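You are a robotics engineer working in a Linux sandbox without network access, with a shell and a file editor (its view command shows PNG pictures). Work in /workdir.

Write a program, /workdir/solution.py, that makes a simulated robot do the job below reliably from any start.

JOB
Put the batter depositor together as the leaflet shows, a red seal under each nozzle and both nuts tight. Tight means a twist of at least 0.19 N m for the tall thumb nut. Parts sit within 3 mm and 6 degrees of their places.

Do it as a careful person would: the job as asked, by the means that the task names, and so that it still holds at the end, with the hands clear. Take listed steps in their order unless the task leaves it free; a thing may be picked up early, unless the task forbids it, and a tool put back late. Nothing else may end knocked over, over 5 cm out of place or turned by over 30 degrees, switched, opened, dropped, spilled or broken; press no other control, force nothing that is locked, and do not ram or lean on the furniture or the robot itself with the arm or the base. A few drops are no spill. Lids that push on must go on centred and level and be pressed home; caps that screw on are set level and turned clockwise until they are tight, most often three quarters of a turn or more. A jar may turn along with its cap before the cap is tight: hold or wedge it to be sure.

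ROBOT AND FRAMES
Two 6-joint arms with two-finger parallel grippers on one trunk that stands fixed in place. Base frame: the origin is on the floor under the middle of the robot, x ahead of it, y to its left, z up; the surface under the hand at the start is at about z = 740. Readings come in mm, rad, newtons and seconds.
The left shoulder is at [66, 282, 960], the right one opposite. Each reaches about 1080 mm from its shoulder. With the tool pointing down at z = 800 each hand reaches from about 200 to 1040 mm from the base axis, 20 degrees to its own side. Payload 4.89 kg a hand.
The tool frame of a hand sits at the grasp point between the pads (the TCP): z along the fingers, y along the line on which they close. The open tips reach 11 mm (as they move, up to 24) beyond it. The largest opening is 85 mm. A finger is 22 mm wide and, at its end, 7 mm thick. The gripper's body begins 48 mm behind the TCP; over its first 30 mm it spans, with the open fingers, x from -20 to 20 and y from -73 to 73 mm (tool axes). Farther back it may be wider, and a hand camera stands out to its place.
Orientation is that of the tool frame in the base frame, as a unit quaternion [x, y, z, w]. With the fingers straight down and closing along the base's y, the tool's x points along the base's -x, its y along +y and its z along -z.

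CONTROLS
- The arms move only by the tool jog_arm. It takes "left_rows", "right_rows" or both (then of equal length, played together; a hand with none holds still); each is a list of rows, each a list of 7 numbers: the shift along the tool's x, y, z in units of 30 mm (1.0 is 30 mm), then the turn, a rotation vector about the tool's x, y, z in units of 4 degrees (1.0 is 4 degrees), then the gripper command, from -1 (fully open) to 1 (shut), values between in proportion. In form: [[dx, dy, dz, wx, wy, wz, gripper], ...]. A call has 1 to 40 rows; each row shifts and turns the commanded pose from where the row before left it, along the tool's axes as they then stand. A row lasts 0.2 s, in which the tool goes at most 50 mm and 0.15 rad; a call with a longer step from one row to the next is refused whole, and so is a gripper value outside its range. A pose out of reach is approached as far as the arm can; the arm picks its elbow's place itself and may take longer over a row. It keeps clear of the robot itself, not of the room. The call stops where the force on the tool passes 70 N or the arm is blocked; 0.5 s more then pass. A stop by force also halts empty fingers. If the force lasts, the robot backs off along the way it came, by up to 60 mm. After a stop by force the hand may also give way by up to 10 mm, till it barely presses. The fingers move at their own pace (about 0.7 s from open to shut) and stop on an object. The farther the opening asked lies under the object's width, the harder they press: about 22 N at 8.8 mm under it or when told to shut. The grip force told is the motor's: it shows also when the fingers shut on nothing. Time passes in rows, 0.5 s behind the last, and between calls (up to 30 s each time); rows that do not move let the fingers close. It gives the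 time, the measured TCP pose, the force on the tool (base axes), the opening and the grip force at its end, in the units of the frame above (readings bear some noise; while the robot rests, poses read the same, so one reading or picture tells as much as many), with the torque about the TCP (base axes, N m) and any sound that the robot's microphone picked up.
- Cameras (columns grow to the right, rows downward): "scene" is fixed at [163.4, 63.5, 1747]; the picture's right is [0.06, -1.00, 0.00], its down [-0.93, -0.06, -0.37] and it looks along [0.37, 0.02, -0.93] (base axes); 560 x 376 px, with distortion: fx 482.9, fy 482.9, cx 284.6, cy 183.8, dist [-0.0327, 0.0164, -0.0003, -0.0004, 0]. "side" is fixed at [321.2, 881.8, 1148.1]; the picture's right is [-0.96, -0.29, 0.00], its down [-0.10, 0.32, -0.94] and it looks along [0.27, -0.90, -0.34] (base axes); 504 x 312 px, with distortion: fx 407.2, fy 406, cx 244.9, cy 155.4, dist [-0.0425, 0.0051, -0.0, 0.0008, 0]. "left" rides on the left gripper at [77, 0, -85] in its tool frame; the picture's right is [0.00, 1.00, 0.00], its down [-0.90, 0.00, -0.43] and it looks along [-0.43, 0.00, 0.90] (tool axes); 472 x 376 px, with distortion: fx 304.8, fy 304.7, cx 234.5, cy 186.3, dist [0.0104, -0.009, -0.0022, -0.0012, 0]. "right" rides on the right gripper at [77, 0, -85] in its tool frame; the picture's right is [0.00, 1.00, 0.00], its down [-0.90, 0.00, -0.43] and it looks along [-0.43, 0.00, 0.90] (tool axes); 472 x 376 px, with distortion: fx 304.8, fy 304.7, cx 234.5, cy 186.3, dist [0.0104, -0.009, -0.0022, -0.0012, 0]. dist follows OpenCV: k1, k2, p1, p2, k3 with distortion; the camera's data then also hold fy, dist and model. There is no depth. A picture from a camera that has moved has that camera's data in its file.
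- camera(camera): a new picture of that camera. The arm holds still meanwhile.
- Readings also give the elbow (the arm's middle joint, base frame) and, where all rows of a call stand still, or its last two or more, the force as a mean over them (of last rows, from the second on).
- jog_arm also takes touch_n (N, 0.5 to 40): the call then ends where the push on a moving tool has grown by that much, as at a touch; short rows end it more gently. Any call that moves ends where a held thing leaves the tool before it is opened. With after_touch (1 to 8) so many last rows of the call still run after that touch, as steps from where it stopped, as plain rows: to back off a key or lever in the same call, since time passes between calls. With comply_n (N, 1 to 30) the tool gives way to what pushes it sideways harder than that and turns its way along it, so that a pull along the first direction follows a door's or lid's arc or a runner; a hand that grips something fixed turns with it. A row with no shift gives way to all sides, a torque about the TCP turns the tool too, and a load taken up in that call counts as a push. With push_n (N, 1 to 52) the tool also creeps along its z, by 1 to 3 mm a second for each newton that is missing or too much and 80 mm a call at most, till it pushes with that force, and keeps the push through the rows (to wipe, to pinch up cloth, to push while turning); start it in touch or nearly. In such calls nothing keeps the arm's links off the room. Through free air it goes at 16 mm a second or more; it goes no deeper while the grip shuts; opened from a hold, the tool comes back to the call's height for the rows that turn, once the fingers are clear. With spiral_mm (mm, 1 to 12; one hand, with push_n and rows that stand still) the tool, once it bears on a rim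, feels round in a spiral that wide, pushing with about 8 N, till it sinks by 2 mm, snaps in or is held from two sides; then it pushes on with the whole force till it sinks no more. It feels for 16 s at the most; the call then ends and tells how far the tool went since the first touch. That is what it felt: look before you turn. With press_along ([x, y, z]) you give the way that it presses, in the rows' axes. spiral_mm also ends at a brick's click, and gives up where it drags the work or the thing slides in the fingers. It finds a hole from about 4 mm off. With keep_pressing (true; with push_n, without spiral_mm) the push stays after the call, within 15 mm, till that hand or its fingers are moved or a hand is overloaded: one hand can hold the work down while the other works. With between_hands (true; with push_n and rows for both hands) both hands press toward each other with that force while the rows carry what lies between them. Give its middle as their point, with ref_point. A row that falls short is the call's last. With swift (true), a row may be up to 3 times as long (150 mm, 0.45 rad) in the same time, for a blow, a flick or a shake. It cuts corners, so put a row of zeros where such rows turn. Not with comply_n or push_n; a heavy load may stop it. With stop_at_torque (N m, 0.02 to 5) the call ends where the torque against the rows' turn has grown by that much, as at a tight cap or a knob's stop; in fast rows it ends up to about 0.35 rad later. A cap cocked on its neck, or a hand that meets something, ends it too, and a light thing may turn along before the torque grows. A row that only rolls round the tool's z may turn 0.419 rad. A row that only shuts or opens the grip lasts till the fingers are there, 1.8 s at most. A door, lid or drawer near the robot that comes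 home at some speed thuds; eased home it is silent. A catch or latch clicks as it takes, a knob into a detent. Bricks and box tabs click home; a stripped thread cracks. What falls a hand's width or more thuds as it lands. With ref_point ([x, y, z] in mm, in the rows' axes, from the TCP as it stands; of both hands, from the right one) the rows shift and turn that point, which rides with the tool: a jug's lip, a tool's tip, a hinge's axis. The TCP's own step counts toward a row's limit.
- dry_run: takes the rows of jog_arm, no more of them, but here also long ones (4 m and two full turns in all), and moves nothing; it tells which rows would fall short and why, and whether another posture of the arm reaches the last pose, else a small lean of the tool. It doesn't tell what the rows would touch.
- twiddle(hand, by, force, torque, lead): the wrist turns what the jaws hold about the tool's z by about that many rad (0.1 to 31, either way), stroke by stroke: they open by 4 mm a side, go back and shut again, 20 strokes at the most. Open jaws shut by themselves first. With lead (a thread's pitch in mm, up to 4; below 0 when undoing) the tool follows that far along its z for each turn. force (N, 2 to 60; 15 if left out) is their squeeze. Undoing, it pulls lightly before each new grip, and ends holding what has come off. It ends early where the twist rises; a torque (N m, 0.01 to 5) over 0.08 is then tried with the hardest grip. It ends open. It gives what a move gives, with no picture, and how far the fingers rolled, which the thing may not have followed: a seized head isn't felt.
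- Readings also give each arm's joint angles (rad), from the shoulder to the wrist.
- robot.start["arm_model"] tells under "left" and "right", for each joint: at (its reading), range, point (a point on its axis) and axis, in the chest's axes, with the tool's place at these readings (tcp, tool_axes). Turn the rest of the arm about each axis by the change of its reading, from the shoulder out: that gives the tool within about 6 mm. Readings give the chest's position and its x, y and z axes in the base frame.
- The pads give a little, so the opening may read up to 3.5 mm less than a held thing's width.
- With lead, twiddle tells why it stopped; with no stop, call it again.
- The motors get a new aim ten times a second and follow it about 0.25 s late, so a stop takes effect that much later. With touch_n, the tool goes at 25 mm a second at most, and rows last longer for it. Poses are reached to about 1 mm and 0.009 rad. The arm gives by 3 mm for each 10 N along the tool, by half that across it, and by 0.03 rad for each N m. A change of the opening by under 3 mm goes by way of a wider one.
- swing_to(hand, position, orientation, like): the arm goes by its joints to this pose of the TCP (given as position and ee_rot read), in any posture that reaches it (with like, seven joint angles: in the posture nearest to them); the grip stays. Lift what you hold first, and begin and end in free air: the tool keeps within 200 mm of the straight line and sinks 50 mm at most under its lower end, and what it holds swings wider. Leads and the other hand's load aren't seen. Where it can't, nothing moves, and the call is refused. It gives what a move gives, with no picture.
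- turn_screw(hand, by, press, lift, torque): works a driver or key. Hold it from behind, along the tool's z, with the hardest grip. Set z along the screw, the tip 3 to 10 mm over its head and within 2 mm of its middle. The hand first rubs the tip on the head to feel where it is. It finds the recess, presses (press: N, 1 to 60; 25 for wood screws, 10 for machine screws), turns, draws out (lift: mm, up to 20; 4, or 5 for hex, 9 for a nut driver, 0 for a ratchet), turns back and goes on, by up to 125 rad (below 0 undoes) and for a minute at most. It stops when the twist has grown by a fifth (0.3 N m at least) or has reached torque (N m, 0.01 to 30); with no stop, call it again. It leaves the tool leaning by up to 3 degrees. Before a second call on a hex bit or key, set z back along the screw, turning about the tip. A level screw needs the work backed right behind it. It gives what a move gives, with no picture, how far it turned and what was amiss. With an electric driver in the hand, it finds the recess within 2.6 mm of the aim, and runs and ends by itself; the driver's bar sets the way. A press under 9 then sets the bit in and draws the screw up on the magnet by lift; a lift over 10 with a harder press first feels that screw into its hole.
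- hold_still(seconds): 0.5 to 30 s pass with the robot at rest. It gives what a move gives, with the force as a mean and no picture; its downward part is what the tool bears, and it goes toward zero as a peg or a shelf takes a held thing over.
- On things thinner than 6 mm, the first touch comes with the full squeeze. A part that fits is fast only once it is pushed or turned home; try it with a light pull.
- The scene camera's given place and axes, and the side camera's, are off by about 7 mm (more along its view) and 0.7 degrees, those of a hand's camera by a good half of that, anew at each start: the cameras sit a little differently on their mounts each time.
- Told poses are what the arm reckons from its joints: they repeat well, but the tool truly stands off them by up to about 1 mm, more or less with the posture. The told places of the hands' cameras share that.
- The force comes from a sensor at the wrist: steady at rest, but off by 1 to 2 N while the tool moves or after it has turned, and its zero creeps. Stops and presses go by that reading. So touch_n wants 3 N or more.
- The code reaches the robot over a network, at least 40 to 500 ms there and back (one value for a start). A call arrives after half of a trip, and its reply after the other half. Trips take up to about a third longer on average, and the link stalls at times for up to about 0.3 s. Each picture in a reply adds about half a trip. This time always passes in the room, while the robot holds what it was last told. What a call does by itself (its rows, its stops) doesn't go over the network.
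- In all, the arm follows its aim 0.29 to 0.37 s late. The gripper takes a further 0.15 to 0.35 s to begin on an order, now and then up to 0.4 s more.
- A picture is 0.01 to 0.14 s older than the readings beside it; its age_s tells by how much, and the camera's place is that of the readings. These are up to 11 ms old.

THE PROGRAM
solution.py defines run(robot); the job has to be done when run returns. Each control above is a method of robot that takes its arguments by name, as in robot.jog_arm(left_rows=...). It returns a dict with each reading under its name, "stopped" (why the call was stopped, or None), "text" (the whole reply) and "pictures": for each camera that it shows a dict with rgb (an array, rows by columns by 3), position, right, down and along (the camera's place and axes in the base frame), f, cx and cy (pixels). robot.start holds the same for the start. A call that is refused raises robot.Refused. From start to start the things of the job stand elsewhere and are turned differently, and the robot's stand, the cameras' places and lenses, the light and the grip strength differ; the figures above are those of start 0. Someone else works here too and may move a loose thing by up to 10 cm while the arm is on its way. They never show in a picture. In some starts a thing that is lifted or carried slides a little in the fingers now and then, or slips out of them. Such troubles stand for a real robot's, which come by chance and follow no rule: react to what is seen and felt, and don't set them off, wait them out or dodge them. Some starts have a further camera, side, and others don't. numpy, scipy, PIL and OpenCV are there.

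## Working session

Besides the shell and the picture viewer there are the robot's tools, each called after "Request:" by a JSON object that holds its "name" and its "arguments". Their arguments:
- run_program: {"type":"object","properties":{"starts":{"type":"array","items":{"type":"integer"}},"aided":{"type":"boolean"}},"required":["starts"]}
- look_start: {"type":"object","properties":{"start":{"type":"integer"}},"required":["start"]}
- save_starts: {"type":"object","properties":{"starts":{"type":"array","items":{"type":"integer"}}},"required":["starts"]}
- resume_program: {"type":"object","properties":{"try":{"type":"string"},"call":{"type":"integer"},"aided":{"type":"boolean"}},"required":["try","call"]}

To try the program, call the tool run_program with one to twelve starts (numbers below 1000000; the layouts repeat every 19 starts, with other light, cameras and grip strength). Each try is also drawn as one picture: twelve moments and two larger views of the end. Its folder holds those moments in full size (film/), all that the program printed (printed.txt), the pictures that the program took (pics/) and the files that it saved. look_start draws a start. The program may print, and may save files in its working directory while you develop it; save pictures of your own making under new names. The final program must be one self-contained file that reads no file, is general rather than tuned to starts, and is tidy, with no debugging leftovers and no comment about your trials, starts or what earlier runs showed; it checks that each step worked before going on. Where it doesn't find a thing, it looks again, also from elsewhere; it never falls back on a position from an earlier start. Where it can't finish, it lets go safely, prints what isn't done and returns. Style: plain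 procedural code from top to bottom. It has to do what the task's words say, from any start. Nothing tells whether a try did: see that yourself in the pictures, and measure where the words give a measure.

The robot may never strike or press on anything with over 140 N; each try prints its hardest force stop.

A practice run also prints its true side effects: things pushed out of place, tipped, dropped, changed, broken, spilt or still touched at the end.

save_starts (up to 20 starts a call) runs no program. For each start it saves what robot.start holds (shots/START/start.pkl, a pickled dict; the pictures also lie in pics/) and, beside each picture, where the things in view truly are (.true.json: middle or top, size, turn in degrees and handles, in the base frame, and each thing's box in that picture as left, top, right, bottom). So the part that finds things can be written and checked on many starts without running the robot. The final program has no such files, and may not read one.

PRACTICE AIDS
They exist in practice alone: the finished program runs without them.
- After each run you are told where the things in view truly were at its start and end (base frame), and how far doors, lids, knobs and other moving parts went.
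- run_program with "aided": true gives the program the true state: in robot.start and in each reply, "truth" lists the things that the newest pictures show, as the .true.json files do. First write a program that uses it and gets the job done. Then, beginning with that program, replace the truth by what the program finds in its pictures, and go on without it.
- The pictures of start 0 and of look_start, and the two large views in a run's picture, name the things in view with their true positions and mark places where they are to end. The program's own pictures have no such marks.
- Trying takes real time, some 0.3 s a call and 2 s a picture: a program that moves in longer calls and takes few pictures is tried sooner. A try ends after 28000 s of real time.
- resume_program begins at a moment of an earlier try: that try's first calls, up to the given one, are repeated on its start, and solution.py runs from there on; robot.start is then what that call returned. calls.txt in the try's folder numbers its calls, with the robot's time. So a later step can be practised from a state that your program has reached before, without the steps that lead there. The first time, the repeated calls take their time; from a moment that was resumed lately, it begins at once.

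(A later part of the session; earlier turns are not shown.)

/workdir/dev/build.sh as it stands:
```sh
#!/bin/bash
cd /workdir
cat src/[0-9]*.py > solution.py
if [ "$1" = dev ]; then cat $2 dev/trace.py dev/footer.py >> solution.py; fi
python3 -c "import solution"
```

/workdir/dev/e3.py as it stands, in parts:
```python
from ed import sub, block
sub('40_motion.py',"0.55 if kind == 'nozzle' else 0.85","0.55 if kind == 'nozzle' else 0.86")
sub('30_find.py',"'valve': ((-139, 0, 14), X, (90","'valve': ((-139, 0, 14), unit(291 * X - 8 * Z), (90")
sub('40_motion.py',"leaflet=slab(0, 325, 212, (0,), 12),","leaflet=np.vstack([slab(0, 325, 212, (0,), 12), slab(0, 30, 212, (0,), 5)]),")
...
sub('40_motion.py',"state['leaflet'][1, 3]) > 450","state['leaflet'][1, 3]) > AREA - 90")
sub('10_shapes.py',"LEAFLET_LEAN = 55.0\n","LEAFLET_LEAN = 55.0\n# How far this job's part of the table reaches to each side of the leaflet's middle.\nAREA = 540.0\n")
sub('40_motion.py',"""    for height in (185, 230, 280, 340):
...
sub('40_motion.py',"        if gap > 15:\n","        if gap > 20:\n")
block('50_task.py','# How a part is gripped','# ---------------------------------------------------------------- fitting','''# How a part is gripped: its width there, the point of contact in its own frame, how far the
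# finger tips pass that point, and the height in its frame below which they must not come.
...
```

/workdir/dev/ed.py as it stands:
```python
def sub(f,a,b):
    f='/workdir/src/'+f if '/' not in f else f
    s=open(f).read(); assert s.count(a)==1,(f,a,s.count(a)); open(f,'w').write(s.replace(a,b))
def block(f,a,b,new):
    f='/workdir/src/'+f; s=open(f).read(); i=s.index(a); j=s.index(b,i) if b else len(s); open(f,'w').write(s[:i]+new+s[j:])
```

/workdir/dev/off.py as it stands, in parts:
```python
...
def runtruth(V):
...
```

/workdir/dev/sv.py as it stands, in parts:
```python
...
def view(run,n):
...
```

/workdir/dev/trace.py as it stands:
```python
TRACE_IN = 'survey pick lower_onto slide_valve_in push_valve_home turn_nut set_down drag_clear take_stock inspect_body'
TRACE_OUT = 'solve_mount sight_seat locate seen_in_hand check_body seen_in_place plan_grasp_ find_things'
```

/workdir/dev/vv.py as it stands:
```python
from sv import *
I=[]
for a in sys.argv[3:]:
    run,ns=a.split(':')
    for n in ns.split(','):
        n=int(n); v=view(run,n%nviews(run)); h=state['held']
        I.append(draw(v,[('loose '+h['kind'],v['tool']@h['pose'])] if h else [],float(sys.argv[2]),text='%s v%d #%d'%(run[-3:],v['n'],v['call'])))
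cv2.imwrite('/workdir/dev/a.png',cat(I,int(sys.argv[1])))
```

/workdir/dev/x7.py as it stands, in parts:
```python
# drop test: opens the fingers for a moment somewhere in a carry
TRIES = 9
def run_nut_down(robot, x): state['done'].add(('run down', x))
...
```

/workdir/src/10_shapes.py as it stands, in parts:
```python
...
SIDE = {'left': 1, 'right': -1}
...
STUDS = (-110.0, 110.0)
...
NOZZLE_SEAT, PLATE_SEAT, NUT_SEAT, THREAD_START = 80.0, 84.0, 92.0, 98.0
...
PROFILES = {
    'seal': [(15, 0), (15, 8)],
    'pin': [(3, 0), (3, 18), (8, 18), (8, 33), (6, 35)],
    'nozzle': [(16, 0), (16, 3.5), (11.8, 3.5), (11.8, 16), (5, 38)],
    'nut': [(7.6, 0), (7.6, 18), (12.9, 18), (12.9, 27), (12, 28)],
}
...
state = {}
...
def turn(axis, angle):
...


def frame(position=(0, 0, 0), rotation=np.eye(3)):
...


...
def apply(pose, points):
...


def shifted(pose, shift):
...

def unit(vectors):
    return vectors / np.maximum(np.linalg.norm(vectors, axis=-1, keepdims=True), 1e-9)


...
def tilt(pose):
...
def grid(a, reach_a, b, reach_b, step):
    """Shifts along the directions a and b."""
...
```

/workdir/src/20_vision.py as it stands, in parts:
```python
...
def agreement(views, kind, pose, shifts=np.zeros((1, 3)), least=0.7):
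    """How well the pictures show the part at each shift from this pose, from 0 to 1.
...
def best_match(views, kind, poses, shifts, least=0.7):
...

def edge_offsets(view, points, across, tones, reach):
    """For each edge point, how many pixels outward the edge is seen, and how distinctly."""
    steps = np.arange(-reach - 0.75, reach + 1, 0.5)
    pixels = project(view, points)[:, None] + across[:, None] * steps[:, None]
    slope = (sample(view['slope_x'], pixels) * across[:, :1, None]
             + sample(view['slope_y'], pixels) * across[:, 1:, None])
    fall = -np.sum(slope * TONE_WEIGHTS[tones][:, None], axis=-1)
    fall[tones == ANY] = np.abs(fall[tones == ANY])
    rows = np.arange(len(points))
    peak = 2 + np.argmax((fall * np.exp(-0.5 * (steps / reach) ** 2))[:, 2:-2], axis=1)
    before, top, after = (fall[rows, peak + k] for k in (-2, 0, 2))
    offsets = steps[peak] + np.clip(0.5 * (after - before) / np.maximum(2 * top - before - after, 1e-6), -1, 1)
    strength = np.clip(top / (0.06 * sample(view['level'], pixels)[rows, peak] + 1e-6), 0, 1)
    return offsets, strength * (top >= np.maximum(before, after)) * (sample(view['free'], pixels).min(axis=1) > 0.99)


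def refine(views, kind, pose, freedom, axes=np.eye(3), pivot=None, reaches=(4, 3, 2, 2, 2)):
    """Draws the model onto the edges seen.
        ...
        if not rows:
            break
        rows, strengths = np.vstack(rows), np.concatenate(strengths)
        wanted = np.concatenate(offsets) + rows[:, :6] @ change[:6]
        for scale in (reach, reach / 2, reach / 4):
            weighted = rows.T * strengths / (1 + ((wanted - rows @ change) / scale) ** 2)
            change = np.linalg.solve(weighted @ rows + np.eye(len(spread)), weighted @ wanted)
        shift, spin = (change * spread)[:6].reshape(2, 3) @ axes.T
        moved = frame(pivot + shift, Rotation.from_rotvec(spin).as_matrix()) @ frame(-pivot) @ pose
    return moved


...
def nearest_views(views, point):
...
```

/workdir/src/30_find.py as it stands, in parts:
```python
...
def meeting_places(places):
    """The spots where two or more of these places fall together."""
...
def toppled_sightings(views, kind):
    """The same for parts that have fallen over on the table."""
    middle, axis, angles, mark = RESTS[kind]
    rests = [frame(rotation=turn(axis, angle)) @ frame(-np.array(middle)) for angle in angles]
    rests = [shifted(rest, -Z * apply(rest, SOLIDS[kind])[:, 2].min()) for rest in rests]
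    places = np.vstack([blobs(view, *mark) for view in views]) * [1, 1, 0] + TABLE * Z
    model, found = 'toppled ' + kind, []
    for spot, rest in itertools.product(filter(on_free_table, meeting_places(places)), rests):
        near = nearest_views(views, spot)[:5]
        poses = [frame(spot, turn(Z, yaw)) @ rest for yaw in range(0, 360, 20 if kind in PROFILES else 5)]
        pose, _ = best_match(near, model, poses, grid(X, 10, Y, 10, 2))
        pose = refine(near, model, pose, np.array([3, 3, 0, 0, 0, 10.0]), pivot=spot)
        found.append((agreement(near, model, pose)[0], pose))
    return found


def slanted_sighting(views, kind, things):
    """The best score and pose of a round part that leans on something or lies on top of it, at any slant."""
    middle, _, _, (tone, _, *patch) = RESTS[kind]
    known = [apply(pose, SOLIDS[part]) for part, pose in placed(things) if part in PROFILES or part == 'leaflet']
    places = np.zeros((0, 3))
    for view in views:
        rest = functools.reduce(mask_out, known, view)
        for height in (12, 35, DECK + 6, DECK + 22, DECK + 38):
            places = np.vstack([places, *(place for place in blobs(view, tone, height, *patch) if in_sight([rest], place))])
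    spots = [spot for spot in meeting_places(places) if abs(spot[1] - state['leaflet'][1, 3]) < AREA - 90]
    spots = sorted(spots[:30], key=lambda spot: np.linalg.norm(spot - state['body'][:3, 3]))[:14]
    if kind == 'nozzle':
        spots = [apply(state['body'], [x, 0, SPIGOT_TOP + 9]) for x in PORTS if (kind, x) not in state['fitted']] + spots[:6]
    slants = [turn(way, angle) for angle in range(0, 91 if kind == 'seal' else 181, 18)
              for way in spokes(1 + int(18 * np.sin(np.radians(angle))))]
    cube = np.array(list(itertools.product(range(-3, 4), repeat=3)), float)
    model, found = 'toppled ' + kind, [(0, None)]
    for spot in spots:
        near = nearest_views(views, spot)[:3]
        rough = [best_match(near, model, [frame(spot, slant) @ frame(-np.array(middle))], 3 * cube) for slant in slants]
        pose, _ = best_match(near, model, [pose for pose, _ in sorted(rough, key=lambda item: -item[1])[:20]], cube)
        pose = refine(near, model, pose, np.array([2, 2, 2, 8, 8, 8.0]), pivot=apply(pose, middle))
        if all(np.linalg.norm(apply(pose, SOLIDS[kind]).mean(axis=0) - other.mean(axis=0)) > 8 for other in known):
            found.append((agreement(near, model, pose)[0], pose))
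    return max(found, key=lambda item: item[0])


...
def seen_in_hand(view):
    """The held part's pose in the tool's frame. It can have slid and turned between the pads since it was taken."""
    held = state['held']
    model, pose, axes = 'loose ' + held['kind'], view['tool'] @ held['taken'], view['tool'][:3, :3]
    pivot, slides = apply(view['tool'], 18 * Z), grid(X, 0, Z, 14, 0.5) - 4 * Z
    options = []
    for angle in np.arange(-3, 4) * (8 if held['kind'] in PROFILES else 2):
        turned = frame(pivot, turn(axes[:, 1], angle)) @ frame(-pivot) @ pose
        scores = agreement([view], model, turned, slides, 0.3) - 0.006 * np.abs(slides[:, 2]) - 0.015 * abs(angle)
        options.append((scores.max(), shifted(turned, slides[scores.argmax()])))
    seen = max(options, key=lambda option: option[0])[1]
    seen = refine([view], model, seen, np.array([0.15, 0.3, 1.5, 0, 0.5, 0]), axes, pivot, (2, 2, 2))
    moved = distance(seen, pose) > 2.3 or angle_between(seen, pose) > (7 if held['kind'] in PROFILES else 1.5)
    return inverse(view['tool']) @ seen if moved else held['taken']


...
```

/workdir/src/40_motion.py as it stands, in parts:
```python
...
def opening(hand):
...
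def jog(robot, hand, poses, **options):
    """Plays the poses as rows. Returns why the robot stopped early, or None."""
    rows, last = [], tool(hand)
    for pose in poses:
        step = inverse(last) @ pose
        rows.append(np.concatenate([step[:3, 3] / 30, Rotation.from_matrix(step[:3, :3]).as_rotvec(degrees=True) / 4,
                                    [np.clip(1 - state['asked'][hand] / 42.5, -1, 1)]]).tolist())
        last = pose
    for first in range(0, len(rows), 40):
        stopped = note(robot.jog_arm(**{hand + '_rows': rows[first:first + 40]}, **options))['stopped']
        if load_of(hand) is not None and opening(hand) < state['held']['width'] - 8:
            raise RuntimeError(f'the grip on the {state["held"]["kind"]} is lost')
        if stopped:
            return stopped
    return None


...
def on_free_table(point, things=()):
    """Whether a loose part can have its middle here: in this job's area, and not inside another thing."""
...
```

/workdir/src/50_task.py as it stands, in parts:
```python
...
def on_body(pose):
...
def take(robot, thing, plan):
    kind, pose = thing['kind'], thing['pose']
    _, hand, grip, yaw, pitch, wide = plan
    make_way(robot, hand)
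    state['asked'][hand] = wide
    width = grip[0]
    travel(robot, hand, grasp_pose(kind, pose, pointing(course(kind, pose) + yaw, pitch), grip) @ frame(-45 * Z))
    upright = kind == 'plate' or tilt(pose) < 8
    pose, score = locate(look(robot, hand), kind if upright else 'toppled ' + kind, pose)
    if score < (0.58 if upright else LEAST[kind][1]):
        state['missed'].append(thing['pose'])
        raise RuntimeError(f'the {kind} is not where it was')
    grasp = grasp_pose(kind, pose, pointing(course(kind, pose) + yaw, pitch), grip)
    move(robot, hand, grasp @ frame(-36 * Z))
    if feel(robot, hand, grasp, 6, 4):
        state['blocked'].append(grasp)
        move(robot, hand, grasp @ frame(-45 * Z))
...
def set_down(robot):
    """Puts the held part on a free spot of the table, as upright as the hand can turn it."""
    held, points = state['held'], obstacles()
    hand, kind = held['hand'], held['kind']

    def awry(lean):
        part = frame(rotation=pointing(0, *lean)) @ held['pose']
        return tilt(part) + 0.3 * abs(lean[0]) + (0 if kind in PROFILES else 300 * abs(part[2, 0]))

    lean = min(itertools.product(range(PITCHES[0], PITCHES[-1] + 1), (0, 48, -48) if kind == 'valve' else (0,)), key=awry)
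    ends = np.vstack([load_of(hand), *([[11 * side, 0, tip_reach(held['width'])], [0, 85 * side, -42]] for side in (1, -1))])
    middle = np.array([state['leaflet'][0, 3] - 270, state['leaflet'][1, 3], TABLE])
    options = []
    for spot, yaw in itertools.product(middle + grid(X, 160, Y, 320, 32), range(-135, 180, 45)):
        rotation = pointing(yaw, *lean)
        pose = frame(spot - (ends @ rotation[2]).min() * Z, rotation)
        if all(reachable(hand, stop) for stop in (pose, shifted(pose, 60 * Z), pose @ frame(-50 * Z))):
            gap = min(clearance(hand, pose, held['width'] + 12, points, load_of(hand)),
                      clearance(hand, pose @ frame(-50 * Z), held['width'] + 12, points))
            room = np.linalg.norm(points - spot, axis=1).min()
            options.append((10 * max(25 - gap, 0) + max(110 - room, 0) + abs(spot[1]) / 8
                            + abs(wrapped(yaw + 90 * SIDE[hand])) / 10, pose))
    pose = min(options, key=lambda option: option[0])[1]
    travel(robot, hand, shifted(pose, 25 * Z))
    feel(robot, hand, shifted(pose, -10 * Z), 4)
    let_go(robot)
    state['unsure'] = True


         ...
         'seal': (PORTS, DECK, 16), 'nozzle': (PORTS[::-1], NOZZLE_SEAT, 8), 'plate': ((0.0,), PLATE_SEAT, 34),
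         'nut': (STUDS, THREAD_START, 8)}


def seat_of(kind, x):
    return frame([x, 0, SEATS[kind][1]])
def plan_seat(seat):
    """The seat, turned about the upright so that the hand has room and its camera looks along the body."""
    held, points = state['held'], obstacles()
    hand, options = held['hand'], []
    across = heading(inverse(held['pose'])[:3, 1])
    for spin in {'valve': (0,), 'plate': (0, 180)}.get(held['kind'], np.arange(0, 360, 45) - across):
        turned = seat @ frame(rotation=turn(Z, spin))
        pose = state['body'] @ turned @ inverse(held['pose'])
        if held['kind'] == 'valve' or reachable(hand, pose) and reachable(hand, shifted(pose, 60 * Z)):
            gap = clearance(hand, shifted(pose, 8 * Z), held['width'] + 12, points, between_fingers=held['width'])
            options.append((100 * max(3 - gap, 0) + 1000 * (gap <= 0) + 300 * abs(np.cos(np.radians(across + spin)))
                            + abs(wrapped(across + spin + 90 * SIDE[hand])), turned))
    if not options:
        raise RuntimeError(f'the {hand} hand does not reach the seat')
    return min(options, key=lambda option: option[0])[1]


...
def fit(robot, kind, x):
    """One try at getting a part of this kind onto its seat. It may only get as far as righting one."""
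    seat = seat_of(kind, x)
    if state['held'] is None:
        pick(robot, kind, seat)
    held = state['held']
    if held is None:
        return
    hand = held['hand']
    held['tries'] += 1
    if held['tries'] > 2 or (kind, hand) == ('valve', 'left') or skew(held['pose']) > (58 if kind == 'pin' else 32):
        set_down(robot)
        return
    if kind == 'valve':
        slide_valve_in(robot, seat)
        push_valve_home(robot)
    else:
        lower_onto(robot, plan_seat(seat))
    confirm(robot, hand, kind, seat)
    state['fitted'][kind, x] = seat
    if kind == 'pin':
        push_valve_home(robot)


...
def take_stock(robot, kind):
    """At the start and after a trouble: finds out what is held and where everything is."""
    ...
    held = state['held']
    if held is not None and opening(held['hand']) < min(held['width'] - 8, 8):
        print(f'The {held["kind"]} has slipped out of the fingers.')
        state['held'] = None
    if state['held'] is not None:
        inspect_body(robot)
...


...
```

```bash
cd /workdir/dev && python3 - <<'EOF'
from ed import *
sub('50_task.py',"upright = kind == 'plate' or tilt(pose) < 8\n","upright = kind == 'plate' or tilt(pose) < 8 and not on_body(pose)\n")
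sub('50_task.py',"""    if held is not None and opening(held['hand']) < min(held['width'] - 8, 8):
        print(f'The {held["kind"]} has slipped out of the fingers.')
        state['held'] = None
""","""    if held is not None and opening(held['hand']) < 3:
        print(f'The {held["kind"]} has slipped out of the fingers.')
        state['held'] = None
    elif held is not None and opening(held['hand']) < held['width'] - 6:
        held.update(width=opening(held['hand']), tries=SEAT_TRIES)
""")
sub('50_task.py',"held['tries'] > 2 or","held['tries'] > SEAT_TRIES or")
sub('50_task.py',"""         'nut': (STUDS, THREAD_START, 8)}
""","""         'nut': (STUDS, THREAD_START, 8)}
# After so many tries with one grip, the part is set down and taken anew.
SEAT_TRIES = 2
""")
sub('40_motion.py',"opening(hand) < state['held']['width'] - 8:","opening(hand) < max(state['held']['width'] - 8, 3):")
sub('50_task.py',"""max(110 - room, 0) + abs(spot[1]) / 8
                            + abs(""","""max(110 - room, 0) + np.hypot(spot[1] / 8, (spot - middle)[0] / 4)
                            + abs(""")
block('30_find.py',"    model, found = 'toppled ' + kind, []\n","    return found\n\n\ndef slanted","""    model, step, found = 'toppled ' + kind, 20 if kind in PROFILES else 5, []
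    for spot, rest in itertools.product(filter(on_free_table, meeting_places(places)), rests):
        near = nearest_views(views, spot)[:5]
        poses = [frame(spot, turn(Z, yaw)) @ rest for yaw in range(0, 360, step)]
        poses = [turned(pose, apply(pose, middle), turn(Z, step * share)) for share in np.linspace(-0.5, 0.5, 7)
                 for pose in best_matches(near, model, poses, grid(X, 10, Y, 10, 2))[:40 // step]]
        pose, _ = best_match(near, model, poses, grid(X, 2, Y, 2, 1))
        pose = refine(near, model, pose, np.array([3, 3, 0, 0, 0, step / 2]), pivot=spot)
        found.append((agreement(near, model, pose)[0], pose))
""")
sub('30_find.py',"""        rough = [best_match(near, model, [frame(spot, slant) @ frame(-np.array(middle))], 3 * cube) for slant in slants]
        pose, _ = best_match(near, model, [pose for pose, _ in sorted(rough, key=lambda item: -item[1])[:20]], cube)
""","""        poses = [frame(spot, slant) @ frame(-np.array(middle)) for slant in slants]
        pose, _ = best_match(near, model, best_matches(near, model, poses, 3 * cube)[:20], cube)
""")
sub('30_find.py',"""        turned = frame(pivot, turn(axes[:, 1], angle)) @ frame(-pivot) @ pose
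        scores = agreement([view], model, turned, slides, 0.3)""","""        swung = turned(pose, pivot, turn(axes[:, 1], angle))
        scores = agreement([view], model, swung, slides, 0.3)""")
sub('30_find.py',"shifted(turned, slides[scores.argmax()])","shifted(swung, slides[scores.argmax()])")
sub('20_vision.py',"def edge_offsets(","""def best_matches(views, kind, poses, shifts):
    \"\"\"Each of the poses at its best shift, the best first.\"\"\"
    matches = [best_match(views, kind, [pose], shifts) for pose in poses]
    return [pose for pose, _ in sorted(matches, key=lambda match: -match[1])]


def edge_offsets(""")
sub('20_vision.py',"moved = frame(pivot + shift, Rotation.from_rotvec(spin).as_matrix()) @ frame(-pivot) @ pose","moved = shifted(turned(pose, pivot, Rotation.from_rotvec(spin).as_matrix()), shift)")
sub('10_shapes.py',"def unit(","""def turned(pose, pivot, rotation):
    return frame(pivot, rotation) @ frame(-pivot) @ pose


def unit(""")
sub('50_task.py',"""        turned = seat @ frame(rotation=turn(Z, spin))
        pose = state['body'] @ turned @""","""        spun = seat @ frame(rotation=turn(Z, spin))
        pose = state['body'] @ spun @""")
sub('50_task.py',"90 * SIDE[hand])), turned))","90 * SIDE[hand])), spun))")
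EOF
grep -n "turned" ../src/*.py | cut -c1-110; ./build.sh; cat > t22.py <<'EOF'
from sv import *
CZ={'seal':(0,0,4),'pin':(0,0,17.5),'nozzle':(0,0,19),'nut':(0,0,14),'plate':(0,0,4),'valve':(-1,0,14)}
for a in sys.argv[1:]:
    run,n,kind=a.split(':'); n=int(n)
    V=[view(run,n+j) for j in range(12)]; T=runtruth(V); t0=time.time(); B=toppled_sightings(V,kind)
    def tt(p): 
        c=apply(p,CZ[kind]); d,t,n=min([(np.linalg.norm(q-c),t['tilt'],n) for n,q,t in T]); return (f"T{t}e{d:.0f}" if n==kind else n[:6]) if d<30 else 'X%d,%d'%tuple(c[:2])
    L=sorted([x for x in B if on_free_table(apply(x[1],CZ[kind]))],key=lambda x:-x[0])[:4]
    print(a,'t%.0f'%(time.time()-t0),' '.join(f"{tilt(p):.0f}/{p[0,2]:.0f}:{s:.2f}[{tt(p)}]" for s,p in L if s>.3),flush=True)
EOF
python3 t22.py 022_start58:29:valve 022_start58:46:valve 022_start58:63:valve 019_start64:29:valve & python3 vv.py 3 1 022_start58:45,130,29; wait
```

```text
../src/10_shapes.py:77:def turned(pose, pivot, rotation):
../src/20_vision.py:143:    `freedom` tells how far the part may have moved along, and turned about, the given
../src/20_vision.py:171:        moved = shifted(turned(pose, pivot, Rotation.from_rotvec(spin).as_matrix()), s
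../src/30_find.py:71:        poses = [turned(pose, apply(pose, middle), turn(Z, step * share)) for share in np
../src/30_find.py:185:    """The held part's pose in the tool's frame. It can have slid and turned between the
../src/30_find.py:191:        swung = turned(pose, pivot, turn(axes[:, 1], angle))
../src/50_task.py:95:    """The part's pose in the tool's frame once the pads have centred it and turned it pa
../src/50_task.py:247:    """The seat, turned about the upright so that the hand has room and its camera looks
022_start58:29:valve t499 90/-1:0.77[T90e2] 177/-0:0.69[T90e6] 90/1:0.66[T90e9] 90/0:0.43[X732,-518]
Still running in the background as job /tmp/bash_jobs.1000/e2b59be289f8 (pid 6351).
```

View /workdir/dev/a.png

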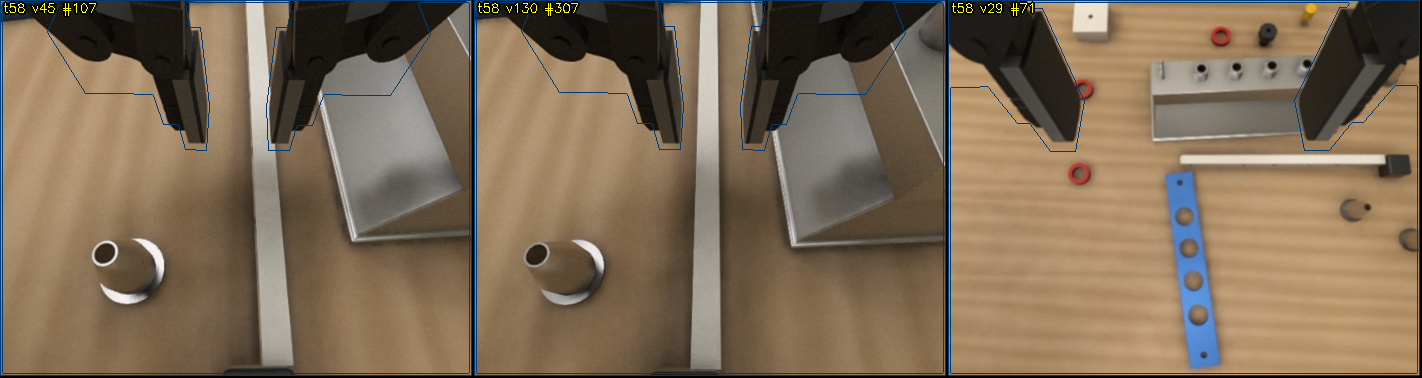

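```bash
kill -- -$(cat /tmp/bash_jobs.1000/e2b59be289f8/pid); cd /workdir/dev && python3 - <<'EOF'
from ed import *
sub('30_find.py',"""        poses = [turned(pose, apply(pose, middle), turn(Z, step * share)) for share in np.linspace(-0.5, 0.5, 7)
                 for pose in best_matches(near, model, poses, grid(X, 10, Y, 10, 2))[:40 // step]]
""","""        poses = [turned(pose, apply(pose, middle), turn(Z, step * share))
                 for pose in best_matches(near, model, poses, grid(X, 10, Y, 10, 2))[:40 // step]
                 for share in np.linspace(-0.5, 0.5, 7)]
""")
EOF
./build.sh; python3 t22.py 022_start58:46:valve 022_start58:63:valve & python3 t22.py 019_start64:29:valve 022_start58:80:valve; wait
```

```text
019_start64:29:valve t93 90/-1:0.70[T90e3] 177/-0:0.67[T90e9] 90/1:0.61[T90e10] 90/-1:0.38[X628,-352]
022_start58:46:valve t107 90/-1:0.71[T90e1] 177/-0:0.65[T90e7] 90/1:0.60[T90e3] 90/-1:0.34[X873,-363]
022_start58:80:valve t80 90/-1:0.76[T90e2] 177/-0:0.69[T90e7] 90/1:0.64[T90e9] 177/-0:0.40[X733,-520]
022_start58:63:valve t93 90/-1:0.75[T90e2] 177/-0:0.66[T90e7] 90/1:0.65[T90e9] 90/1:0.40[X978,-389]
```

```bash
cd /workdir && sed -e 's/^TRIES = 9/TRIES = 16/' -e 's/^NDROP.*/NDROP, SPAN, P1 = 4, (0.1, 0.7), 1/' dev/x7.py > dev/x10.py && dev/build.sh dev dev/x10.py
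```

```text
(no output)
```

Request:
{"name": "run_program", "arguments": {"starts": [67,68,69,70,71,72,73,74], "aided": true}}

```text
start 67: the program ran to its end; ended at 992 s after 409 calls; force stops 0; side effects: none; picture: runs/023_start67/film.png
truly, at the start (base frame, mm): depositor body middle [661.0, -94.0, 793.0], turned -89.0 degrees; slide valve middle [397.0, -162.0, 754.0], turned 94.0 degrees; stop pin middle [800.0, -129.0, 757.0], turned 1.0 degrees; red seal middle [643.0, 115.0, 744.0], turned 14.0 degrees; steel nozzle middle [764.0, -323.0, 759.0], turned -13.0 degrees; red seal middle [690.0, 173.0, 744.0], turned 20.0 degrees; steel nozzle middle [746.0, -267.0, 759.0], turned 109.0 degrees; red seal middle [866.0, 165.0, 744.0], turned 77.0 degrees; steel nozzle middle [564.0, -264.0, 759.0], turned -39.0 degrees; red seal middle [786.0, -72.0, 744.0], turned 69.0 degrees; steel nozzle middle [659.0, -451.0, 759.0], turned 169.0 degrees; clamp plate middle [546.0, 212.0, 744.0], turned 96.0 degrees; tall thumb nut middle [736.0, -496.0, 754.0], turned 169.0 degrees; tall thumb nut middle [789.0, -420.0, 754.0], turned -41.0 degrees; grinding cone middle [575.0, -660.0, 751.0], turned -90.0 degrees; grinding ring middle [655.0, -650.0, 755.0], turned -90.0 degrees
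truly, at the end (base frame, mm): depositor body middle [661.0, -94.0, 793.0], turned -89.0 degrees; slide valve middle [661.0, -95.0, 804.0], turned -89.0 degrees; stop pin middle [659.0, 43.0, 801.0], turned 42.0 degrees; red seal middle [661.0, -73.0, 816.0], turned -14.0 degrees; steel nozzle middle [662.0, -157.0, 839.0], turned -6.0 degrees; red seal middle [662.0, -157.0, 816.0], turned -12.0 degrees; steel nozzle middle [661.0, -115.0, 839.0], turned 96.0 degrees; red seal middle [662.0, -115.0, 816.0], turned 47.0 degrees; steel nozzle middle [660.0, -31.0, 839.0], turned -8.0 degrees; red seal middle [660.0, -31.0, 816.0], turned 44.0 degrees; steel nozzle middle [661.0, -73.0, 839.0], turned -160.0 degrees; clamp plate middle [661.0, -95.0, 828.0], turned 91.0 degrees; tall thumb nut middle [660.0, 16.0, 852.0], turned -161.0 degrees; tall thumb nut middle [663.0, -204.0, 852.0], turned -18.0 degrees; grinding cone middle [575.0, -660.0, 751.0], turned -90.0 degrees; vanilla ganache disc middle [685.0, 492.0, 748.0], turned -90.0 degrees
Trouble: test drop.
The pin has slipped out of the fingers.
Trouble: test drop.
The nozzle has slipped out of the fingers.
Trouble: test drop.
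The nozzle has slipped out of the fingers.
Trouble: test drop.
The nut has slipped out of the fingers.
The depositor is put together and both nuts are tight.

start 68: the program ran to its end; ended at 1803 s after 713 calls; force stops 0; side effects: none; picture: runs/023_start68/film.png
truly, at the start (base frame, mm): depositor body middle [812.0, -54.0, 793.0], turned 105.0 degrees; slide valve middle [630.0, -329.0, 754.0], turned 92.0 degrees; stop pin middle [948.0, 180.0, 757.0], turned 41.0 degrees; red seal middle [630.0, 42.0, 744.0], turned 138.0 degrees; steel nozzle middle [819.0, -306.0, 759.0], turned 38.0 degrees; red seal middle [757.0, 245.0, 744.0], turned -155.0 degrees; steel nozzle middle [735.0, -352.0, 759.0], turned 1.0 degrees; red seal middle [713.0, 165.0, 744.0], turned 134.0 degrees; steel nozzle middle [965.0, -373.0, 759.0], turned -115.0 degrees; red seal middle [946.0, 245.0, 744.0], turned -37.0 degrees; steel nozzle middle [747.0, -260.0, 759.0], turned 162.0 degrees; clamp plate middle [552.0, 204.0, 744.0], turned -62.0 degrees; tall thumb nut middle [689.0, -237.0, 754.0], turned 45.0 degrees; tall thumb nut middle [825.0, -391.0, 754.0], turned -166.0 degrees; grinding cone middle [675.0, -610.0, 751.0], turned -90.0 degrees; grinding ring middle [755.0, -600.0, 755.0], turned -90.0 degrees
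truly, at the end (base frame, mm): depositor body middle [812.0, -54.0, 793.0], turned 105.0 degrees; slide valve middle [812.0, -54.0, 804.0], turned -75.0 degrees; stop pin middle [776.0, 79.0, 801.0], turned 26.0 degrees; red seal middle [829.0, -114.0, 816.0], turned -180.0 degrees; steel nozzle middle [806.0, -34.0, 839.0], turned 83.0 degrees; red seal middle [795.0, 7.0, 816.0], turned -171.0 degrees; steel nozzle middle [830.0, -201.0, 751.0], turned -80.0 degrees; red seal middle [817.0, -74.0, 816.0], turned -180.0 degrees; steel nozzle middle [817.0, -74.0, 839.0], turned -69.0 degrees; red seal middle [806.0, -34.0, 816.0], turned -53.0 degrees; steel nozzle middle [795.0, 7.0, 839.0], turned -154.0 degrees; clamp plate middle [552.0, 204.0, 744.0], turned -62.0 degrees; tall thumb nut middle [696.0, -226.0, 752.0], turned 21.0 degrees; tall thumb nut middle [825.0, -391.0, 754.0], turned -166.0 degrees
Trouble: test drop.
The valve has slipped out of the fingers.
Trouble: test drop.
The pin has slipped out of the fingers.
Trouble: the grip on the pin is lost.
The pin has slipped out of the fingers.
Trouble: the grip on the nozzle is lost.
The nozzle has slipped out of the fingers.
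Trouble: no hand can get at the nozzle.
Trouble: the nozzle is not where it was.
Trouble: no hand can get at the nozzle.
Trouble: no hand can get at the nozzle.
Trouble: the nozzle is not where it was.
Trouble: no hand can get at the nozzle.
Trouble: no hand can get at the nozzle.
Trouble: the nozzle is not where it was.
Not done: nozzle at -63 mm, plate at +0 mm, nut at -110 mm, nut at +110 mm, run down at +110 mm, tight at -110 mm, tight at +110 mm.

start 69: the program ran to its end; ended at 1403 s after 539 calls; force stops 0; side effects: none; picture: runs/023_start69/film.png
truly, at the start (base frame, mm): depositor body middle [782.0, -43.0, 793.0], turned -90.0 degrees; slide valve middle [664.0, -259.0, 754.0], turned -86.0 degrees; stop pin middle [890.0, 48.0, 757.0], turned -167.0 degrees; red seal middle [996.0, 167.0, 744.0], turned -6.0 degrees; steel nozzle middle [884.0, -424.0, 759.0], turned 87.0 degrees; red seal middle [766.0, 228.0, 744.0], turned -26.0 degrees; steel nozzle middle [459.0, -139.0, 759.0], turned -32.0 degrees; red seal middle [895.0, 210.0, 744.0], turned -77.0 degrees; steel nozzle middle [867.0, -349.0, 759.0], turned -87.0 degrees; red seal middle [545.0, 232.0, 744.0], turned -119.0 degrees; steel nozzle middle [730.0, -220.0, 759.0], turned 109.0 degrees; clamp plate middle [623.0, 56.0, 744.0], turned 68.0 degrees; tall thumb nut middle [877.0, -129.0, 754.0], turned -136.0 degrees; tall thumb nut middle [808.0, -248.0, 754.0], turned 56.0 degrees
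truly, at the end (base frame, mm): depositor body middle [782.0, -43.0, 793.0], turned -90.0 degrees; slide valve middle [782.0, -44.0, 804.0], turned -90.0 degrees; stop pin middle [782.0, 93.0, 801.0], turned -146.0 degrees; red seal middle [782.0, 20.0, 816.0], turned -44.0 degrees; steel nozzle middle [783.0, -65.0, 839.0], turned 83.0 degrees; red seal middle [782.0, -64.0, 816.0], turned -55.0 degrees; steel nozzle middle [782.0, -107.0, 839.0], turned -2.0 degrees; steel nozzle middle [783.0, -23.0, 839.0], turned -57.0 degrees; red seal middle [782.0, -106.0, 816.0], turned -88.0 degrees; steel nozzle middle [783.0, 19.0, 839.0], turned 139.0 degrees; clamp plate middle [783.0, -44.0, 828.0], turned 90.0 degrees; tall thumb nut middle [782.0, -153.0, 852.0], turned 165.0 degrees; tall thumb nut middle [782.0, 67.0, 852.0], turned 14.0 degrees
Trouble: the valve is not where it was.
Trouble: test drop.
The pin has slipped out of the fingers.
Trouble: test drop.
The nozzle has slipped out of the fingers.
Trouble: test drop.
The nut has slipped out of the fingers.
The depositor is put together and both nuts are tight.

start 70: the program ran to its end; ended at 1441 s after 544 calls; force stops 0; side effects: none; picture: runs/023_start70/film.png
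truly, at the start (base frame, mm): depositor body middle [726.0, 52.0, 793.0], turned -93.0 degrees; slide valve middle [611.0, -100.0, 754.0], turned -93.0 degrees; stop pin middle [578.0, 105.0, 757.0], turned -17.0 degrees; red seal middle [526.0, 82.0, 744.0], turned 134.0 degrees; steel nozzle middle [434.0, -67.0, 759.0], turned 96.0 degrees; red seal middle [832.0, 106.0, 744.0], turned 100.0 degrees; steel nozzle middle [684.0, -190.0, 759.0], turned -139.0 degrees; red seal middle [877.0, 346.0, 744.0], turned -175.0 degrees; steel nozzle middle [904.0, -317.0, 759.0], turned -134.0 degrees; red seal middle [541.0, 292.0, 744.0], turned -174.0 degrees; steel nozzle middle [769.0, -151.0, 759.0], turned -22.0 degrees; clamp plate middle [476.0, 185.0, 744.0], turned -4.0 degrees; tall thumb nut middle [711.0, -116.0, 754.0], turned -76.0 degrees; tall thumb nut middle [880.0, -258.0, 754.0], turned -135.0 degrees; pin block middle [830.0, 245.0, 751.0], turned -90.0 degrees; vanilla ganache disc middle [735.0, 642.0, 748.0], turned -90.0 degrees
truly, at the end (base frame, mm): depositor body middle [726.0, 52.0, 793.0], turned -94.0 degrees; slide valve middle [726.0, 52.0, 804.0], turned -93.0 degrees; stop pin middle [734.0, 190.0, 801.0], turned -61.0 degrees; red seal middle [727.0, 73.0, 816.0], turned 101.0 degrees; steel nozzle middle [722.0, -11.0, 839.0], turned 123.0 degrees; red seal middle [730.0, 115.0, 816.0], turned 70.0 degrees; steel nozzle middle [729.0, 115.0, 839.0], turned -112.0 degrees; red seal middle [725.0, 31.0, 816.0], turned 171.0 degrees; steel nozzle middle [727.0, 73.0, 839.0], turned -107.0 degrees; red seal middle [722.0, -10.0, 816.0], turned 154.0 degrees; steel nozzle middle [725.0, 31.0, 839.0], turned -26.0 degrees; clamp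 plate middle [726.0, 51.0, 828.0], turned -94.0 degrees; tall thumb nut middle [719.0, -58.0, 852.0], turned -79.0 degrees; tall thumb nut middle [733.0, 162.0, 852.0], turned 41.0 degrees; grinding cone middle [625.0, -510.0, 751.0], turned -90.0 degrees; flour drawer middle [642.0, -606.0, 760.0], turned -84.0 degrees
Trouble: test drop.
The valve has slipped out of the fingers.
Trouble: the grip on the seal is lost.
The seal has slipped out of the fingers.
Trouble: the grip on the nozzle is lost.
The nozzle has slipped out of the fingers.
Trouble: test drop.
The plate has slipped out of the fingers.
Trouble: test drop.
The nut has slipped out of the fingers.
Trouble: test drop.
The nut has slipped out of the fingers.
The depositor is put together and both nuts are tight.

start 71: the program ran to its end; ended at 1865 s after 763 calls; force stops 0; side effects: none; picture: runs/023_start71/film.png
truly, at the start (base frame, mm): depositor body middle [708.0, 78.0, 793.0], turned -96.0 degrees; slide valve middle [491.0, -167.0, 754.0], turned 39.0 degrees; stop pin middle [814.0, 339.0, 757.0], turned 65.0 degrees; red seal middle [615.0, 336.0, 744.0], turned 112.0 degrees; steel nozzle middle [737.0, -387.0, 759.0], turned 81.0 degrees; red seal middle [711.0, 408.0, 744.0], turned 28.0 degrees; steel nozzle middle [818.0, 73.0, 759.0], turned 89.0 degrees; red seal middle [703.0, 304.0, 744.0], turned 56.0 degrees; steel nozzle middle [713.0, -184.0, 759.0], turned 52.0 degrees; red seal middle [530.0, 243.0, 744.0], turned -1.0 degrees; steel nozzle middle [871.0, -308.0, 759.0], turned -74.0 degrees; clamp plate middle [597.0, 172.0, 744.0], turned -92.0 degrees; tall thumb nut middle [775.0, -280.0, 754.0], turned 125.0 degrees; tall thumb nut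 middle [552.0, -21.0, 754.0], turned 141.0 degrees; vanilla ganache disc middle [735.0, 642.0, 748.0], turned -90.0 degrees; pin block middle [830.0, 245.0, 751.0], turned -90.0 degrees
truly, at the end (base frame, mm): depositor body middle [708.0, 78.0, 793.0], turned -96.0 degrees; slide valve middle [708.0, 77.0, 804.0], turned -96.0 degrees; stop pin middle [722.0, 215.0, 801.0], turned 117.0 degrees; red seal middle [701.0, 15.0, 816.0], turned 63.0 degrees; steel nozzle middle [701.0, 15.0, 839.0], turned -160.0 degrees; red seal middle [709.0, 99.0, 816.0], turned 9.0 degrees; steel nozzle middle [705.0, 56.0, 839.0], turned 113.0 degrees; red seal middle [713.0, 140.0, 816.0], turned 26.0 degrees; steel nozzle middle [714.0, 140.0, 839.0], turned 73.0 degrees; red seal middle [705.0, 56.0, 816.0], turned -37.0 degrees; steel nozzle middle [710.0, 98.0, 839.0], turned -49.0 degrees; clamp plate middle [708.0, 78.0, 828.0], turned -96.0 degrees; tall thumb nut middle [697.0, -32.0, 852.0], turned 149.0 degrees; tall thumb nut middle [718.0, 187.0, 852.0], turned 40.0 degrees; grinding cone middle [625.0, -510.0, 751.0], turned -90.0 degrees; flour drawer middle [642.0, -606.0, 760.0], turned -84.0 degrees
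Trouble: test drop.
The pin has slipped out of the fingers.
Trouble: test drop.
The seal has slipped out of the fingers.
Trouble: the seal is not where it was.
Trouble: the seal is not seen on its seat.
Trouble: the grip on the nozzle is lost.
The nozzle has slipped out of the fingers.
Trouble: the grip on the nozzle is lost.
The nozzle has slipped out of the fingers.
Trouble: test drop.
The nozzle has slipped out of the fingers.
Trouble: test drop.
The nut has slipped out of the fingers.
The depositor is put together and both nuts are tight.

start 72: the program ran to its end; ended at 1220 s after 495 calls; force stops 0; side effects: none; picture: runs/023_start72/film.png
truly, at the start (base frame, mm): depositor body middle [615.0, -150.0, 793.0], turned -90.0 degrees; slide valve middle [545.0, -383.0, 754.0], turned 173.0 degrees; stop pin middle [563.0, 152.0, 757.0], turned 75.0 degrees; red seal middle [506.0, -197.0, 744.0], turned -133.0 degrees; steel nozzle middle [417.0, -263.0, 759.0], turned 115.0 degrees; red seal middle [690.0, 160.0, 744.0], turned 169.0 degrees; steel nozzle middle [717.0, -178.0, 759.0], turned -34.0 degrees; red seal middle [874.0, 72.0, 744.0], turned 73.0 degrees; steel nozzle middle [768.0, -498.0, 759.0], turned -154.0 degrees; red seal middle [424.0, 164.0, 744.0], turned -65.0 degrees; steel nozzle middle [630.0, -512.0, 759.0], turned -159.0 degrees; clamp plate middle [434.0, 21.0, 744.0], turned 135.0 degrees; tall thumb nut middle [477.0, -252.0, 754.0], turned 159.0 degrees; tall thumb nut middle [704.0, -461.0, 754.0], turned 119.0 degrees; pin block middle [730.0, 45.0, 751.0], turned -90.0 degrees; leaflet middle [879.0, -200.0, 873.0], turned -90.0 degrees
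truly, at the end (base frame, mm): depositor body middle [615.0, -150.0, 793.0], turned -90.0 degrees; slide valve middle [615.0, -150.0, 804.0], turned -90.0 degrees; stop pin middle [615.0, -12.0, 801.0], turned 123.0 degrees; red seal middle [615.0, -87.0, 816.0], turned -105.0 degrees; steel nozzle middle [615.0, -171.0, 839.0], turned 146.0 degrees; red seal middle [615.0, -213.0, 816.0], turned 5.0 degrees; steel nozzle middle [616.0, -213.0, 839.0], turned 11.0 degrees; red seal middle [615.0, -129.0, 816.0], turned 75.0 degrees; steel nozzle middle [615.0, -87.0, 839.0], turned -123.0 degrees; red seal middle [615.0, -171.0, 816.0], turned -98.0 degrees; steel nozzle middle [615.0, -129.0, 839.0], turned -128.0 degrees; clamp plate middle [616.0, -150.0, 828.0], turned 90.0 degrees; tall thumb nut middle [615.0, -40.0, 852.0], turned -72.0 degrees; tall thumb nut middle [615.0, -260.0, 852.0], turned 149.0 degrees; grinding cone middle [525.0, -710.0, 751.0], turned -90.0 degrees; vanilla ganache disc middle [635.0, 442.0, 748.0], turned -90.0 degrees
Trouble: test drop.
The pin has slipped out of the fingers.
Trouble: the pin is not where it was.
Trouble: test drop.
The seal has slipped out of the fingers.
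Trouble: test drop.
The plate has slipped out of the fingers.
Trouble: test drop.
The nut has slipped out of the fingers.
The depositor is put together and both nuts are tight.

start 73: the program ran to its end; ended at 1675 s after 652 calls; force stops 0; side effects: none; picture: runs/023_start73/film.png
truly, at the start (base frame, mm): depositor body middle [665.0, -150.0, 793.0], turned -90.0 degrees; slide valve middle [532.0, -351.0, 754.0], turned 92.0 degrees; stop pin middle [825.0, 69.0, 757.0], turned -45.0 degrees; red seal middle [776.0, -85.0, 744.0], turned -76.0 degrees; steel nozzle middle [550.0, -104.0, 759.0], turned -152.0 degrees; red seal middle [639.0, 144.0, 744.0], turned 145.0 degrees; steel nozzle middle [655.0, -420.0, 759.0], turned -29.0 degrees; red seal middle [467.0, -53.0, 744.0], turned -12.0 degrees; steel nozzle middle [773.0, -446.0, 759.0], turned -54.0 degrees; red seal middle [553.0, -50.0, 744.0], turned 87.0 degrees; steel nozzle middle [914.0, -494.0, 759.0], turned 33.0 degrees; clamp plate middle [443.0, 80.0, 744.0], turned 144.0 degrees; tall thumb nut middle [748.0, -340.0, 754.0], turned -108.0 degrees; tall thumb nut middle [682.0, -329.0, 754.0], turned 111.0 degrees; pin block middle [780.0, 45.0, 751.0], turned -90.0 degrees; grinding cone middle [575.0, -710.0, 751.0], turned -90.0 degrees
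truly, at the end (base frame, mm): depositor body middle [666.0, -150.0, 793.0], turned -89.0 degrees; slide valve middle [666.0, -151.0, 804.0], turned -89.0 degrees; stop pin middle [664.0, -13.0, 801.0], turned -123.0 degrees; red seal middle [665.0, -88.0, 816.0], turned -105.0 degrees; steel nozzle middle [666.0, -214.0, 839.0], turned 157.0 degrees; red seal middle [667.0, -213.0, 816.0], turned 114.0 degrees; steel nozzle middle [665.0, -88.0, 839.0], turned 1.0 degrees; red seal middle [666.0, -129.0, 816.0], turned -42.0 degrees; steel nozzle middle [666.0, -172.0, 839.0], turned -23.0 degrees; red seal middle [666.0, -171.0, 816.0], turned 57.0 degrees; steel nozzle middle [665.0, -130.0, 839.0], turned 64.0 degrees; clamp plate middle [665.0, -151.0, 828.0], turned 91.0 degrees; tall thumb nut middle [667.0, -260.0, 852.0], turned -48.0 degrees; tall thumb nut middle [665.0, -40.0, 852.0], turned 17.0 degrees; grinding cone middle [575.0, -710.0, 751.0], turned -90.0 degrees; vanilla ganache disc middle [685.0, 442.0, 748.0], turned -90.0 degrees
Trouble: test drop.
The valve has slipped out of the fingers.
Trouble: test drop.
The pin has slipped out of the fingers.
Trouble: the fingers met something beside the pin.
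Trouble: the fingers met something beside the pin.
Trouble: the pin is not where it was.
Trouble: the pin is not where it was.
Trouble: test drop.
The nozzle has slipped out of the fingers.
Trouble: test drop.
The plate has slipped out of the fingers.
The depositor is put together and both nuts are tight.

start 74: the program ran to its end; ended at 1306 s after 509 calls; force stops 0; side effects: none; picture: runs/023_start74/film.png
truly, at the start (base frame, mm): depositor body middle [657.0, 104.0, 793.0], turned -90.0 degrees; slide valve middle [479.0, -179.0, 754.0], turned -153.0 degrees; stop pin middle [630.0, 393.0, 757.0], turned 45.0 degrees; red seal middle [780.0, 216.0, 744.0], turned -36.0 degrees; steel nozzle middle [761.0, -13.0, 759.0], turned 97.0 degrees; red seal middle [689.0, 282.0, 744.0], turned -97.0 degrees; steel nozzle middle [501.0, 52.0, 759.0], turned 55.0 degrees; red seal middle [718.0, 430.0, 744.0], turned 93.0 degrees; steel nozzle middle [891.0, -232.0, 759.0], turned -14.0 degrees; red seal middle [454.0, 282.0, 744.0], turned -169.0 degrees; steel nozzle middle [786.0, 138.0, 759.0], turned 121.0 degrees; clamp plate middle [431.0, 153.0, 744.0], turned -174.0 degrees; tall thumb nut middle [732.0, -187.0, 754.0], turned 148.0 degrees; tall thumb nut middle [743.0, -126.0, 754.0], turned -3.0 degrees; grinding ring middle [655.0, -450.0, 755.0], turned -90.0 degrees; bronze bush middle [745.0, -435.0, 760.0], turned -90.0 degrees
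truly, at the end (base frame, mm): depositor body middle [657.0, 104.0, 793.0], turned -90.0 degrees; slide valve middle [657.0, 104.0, 804.0], turned -90.0 degrees; stop pin middle [658.0, 242.0, 801.0], turned -78.0 degrees; red seal middle [657.0, 126.0, 816.0], turned -67.0 degrees; steel nozzle middle [657.0, 167.0, 839.0], turned 142.0 degrees; red seal middle [657.0, 167.0, 816.0], turned -75.0 degrees; steel nozzle middle [657.0, 125.0, 839.0], turned 81.0 degrees; red seal middle [657.0, 41.0, 816.0], turned 64.0 degrees; steel nozzle middle [657.0, 41.0, 839.0], turned 116.0 degrees; red seal middle [657.0, 84.0, 816.0], turned 162.0 degrees; steel nozzle middle [657.0, 83.0, 839.0], turned 91.0 degrees; clamp plate middle [657.0, 104.0, 828.0], turned 90.0 degrees; tall thumb nut middle [657.0, -6.0, 852.0], turned 178.0 degrees; tall thumb nut middle [657.0, 214.0, 852.0], turned 13.0 degrees; grinding cone middle [575.0, -460.0, 751.0], turned -90.0 degrees; flour drawer middle [592.0, -556.0, 760.0], turned -84.0 degrees
Trouble: test drop.
The valve has slipped out of the fingers.
Trouble: the grip on the valve is lost.
The valve has slipped out of the fingers.
Trouble: test drop.
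The pin has slipped out of the fingers.
Trouble: test drop.
The nozzle has slipped out of the fingers.
Trouble: test drop.
The nozzle has slipped out of the fingers.
The depositor is put together and both nuts are tight.
```

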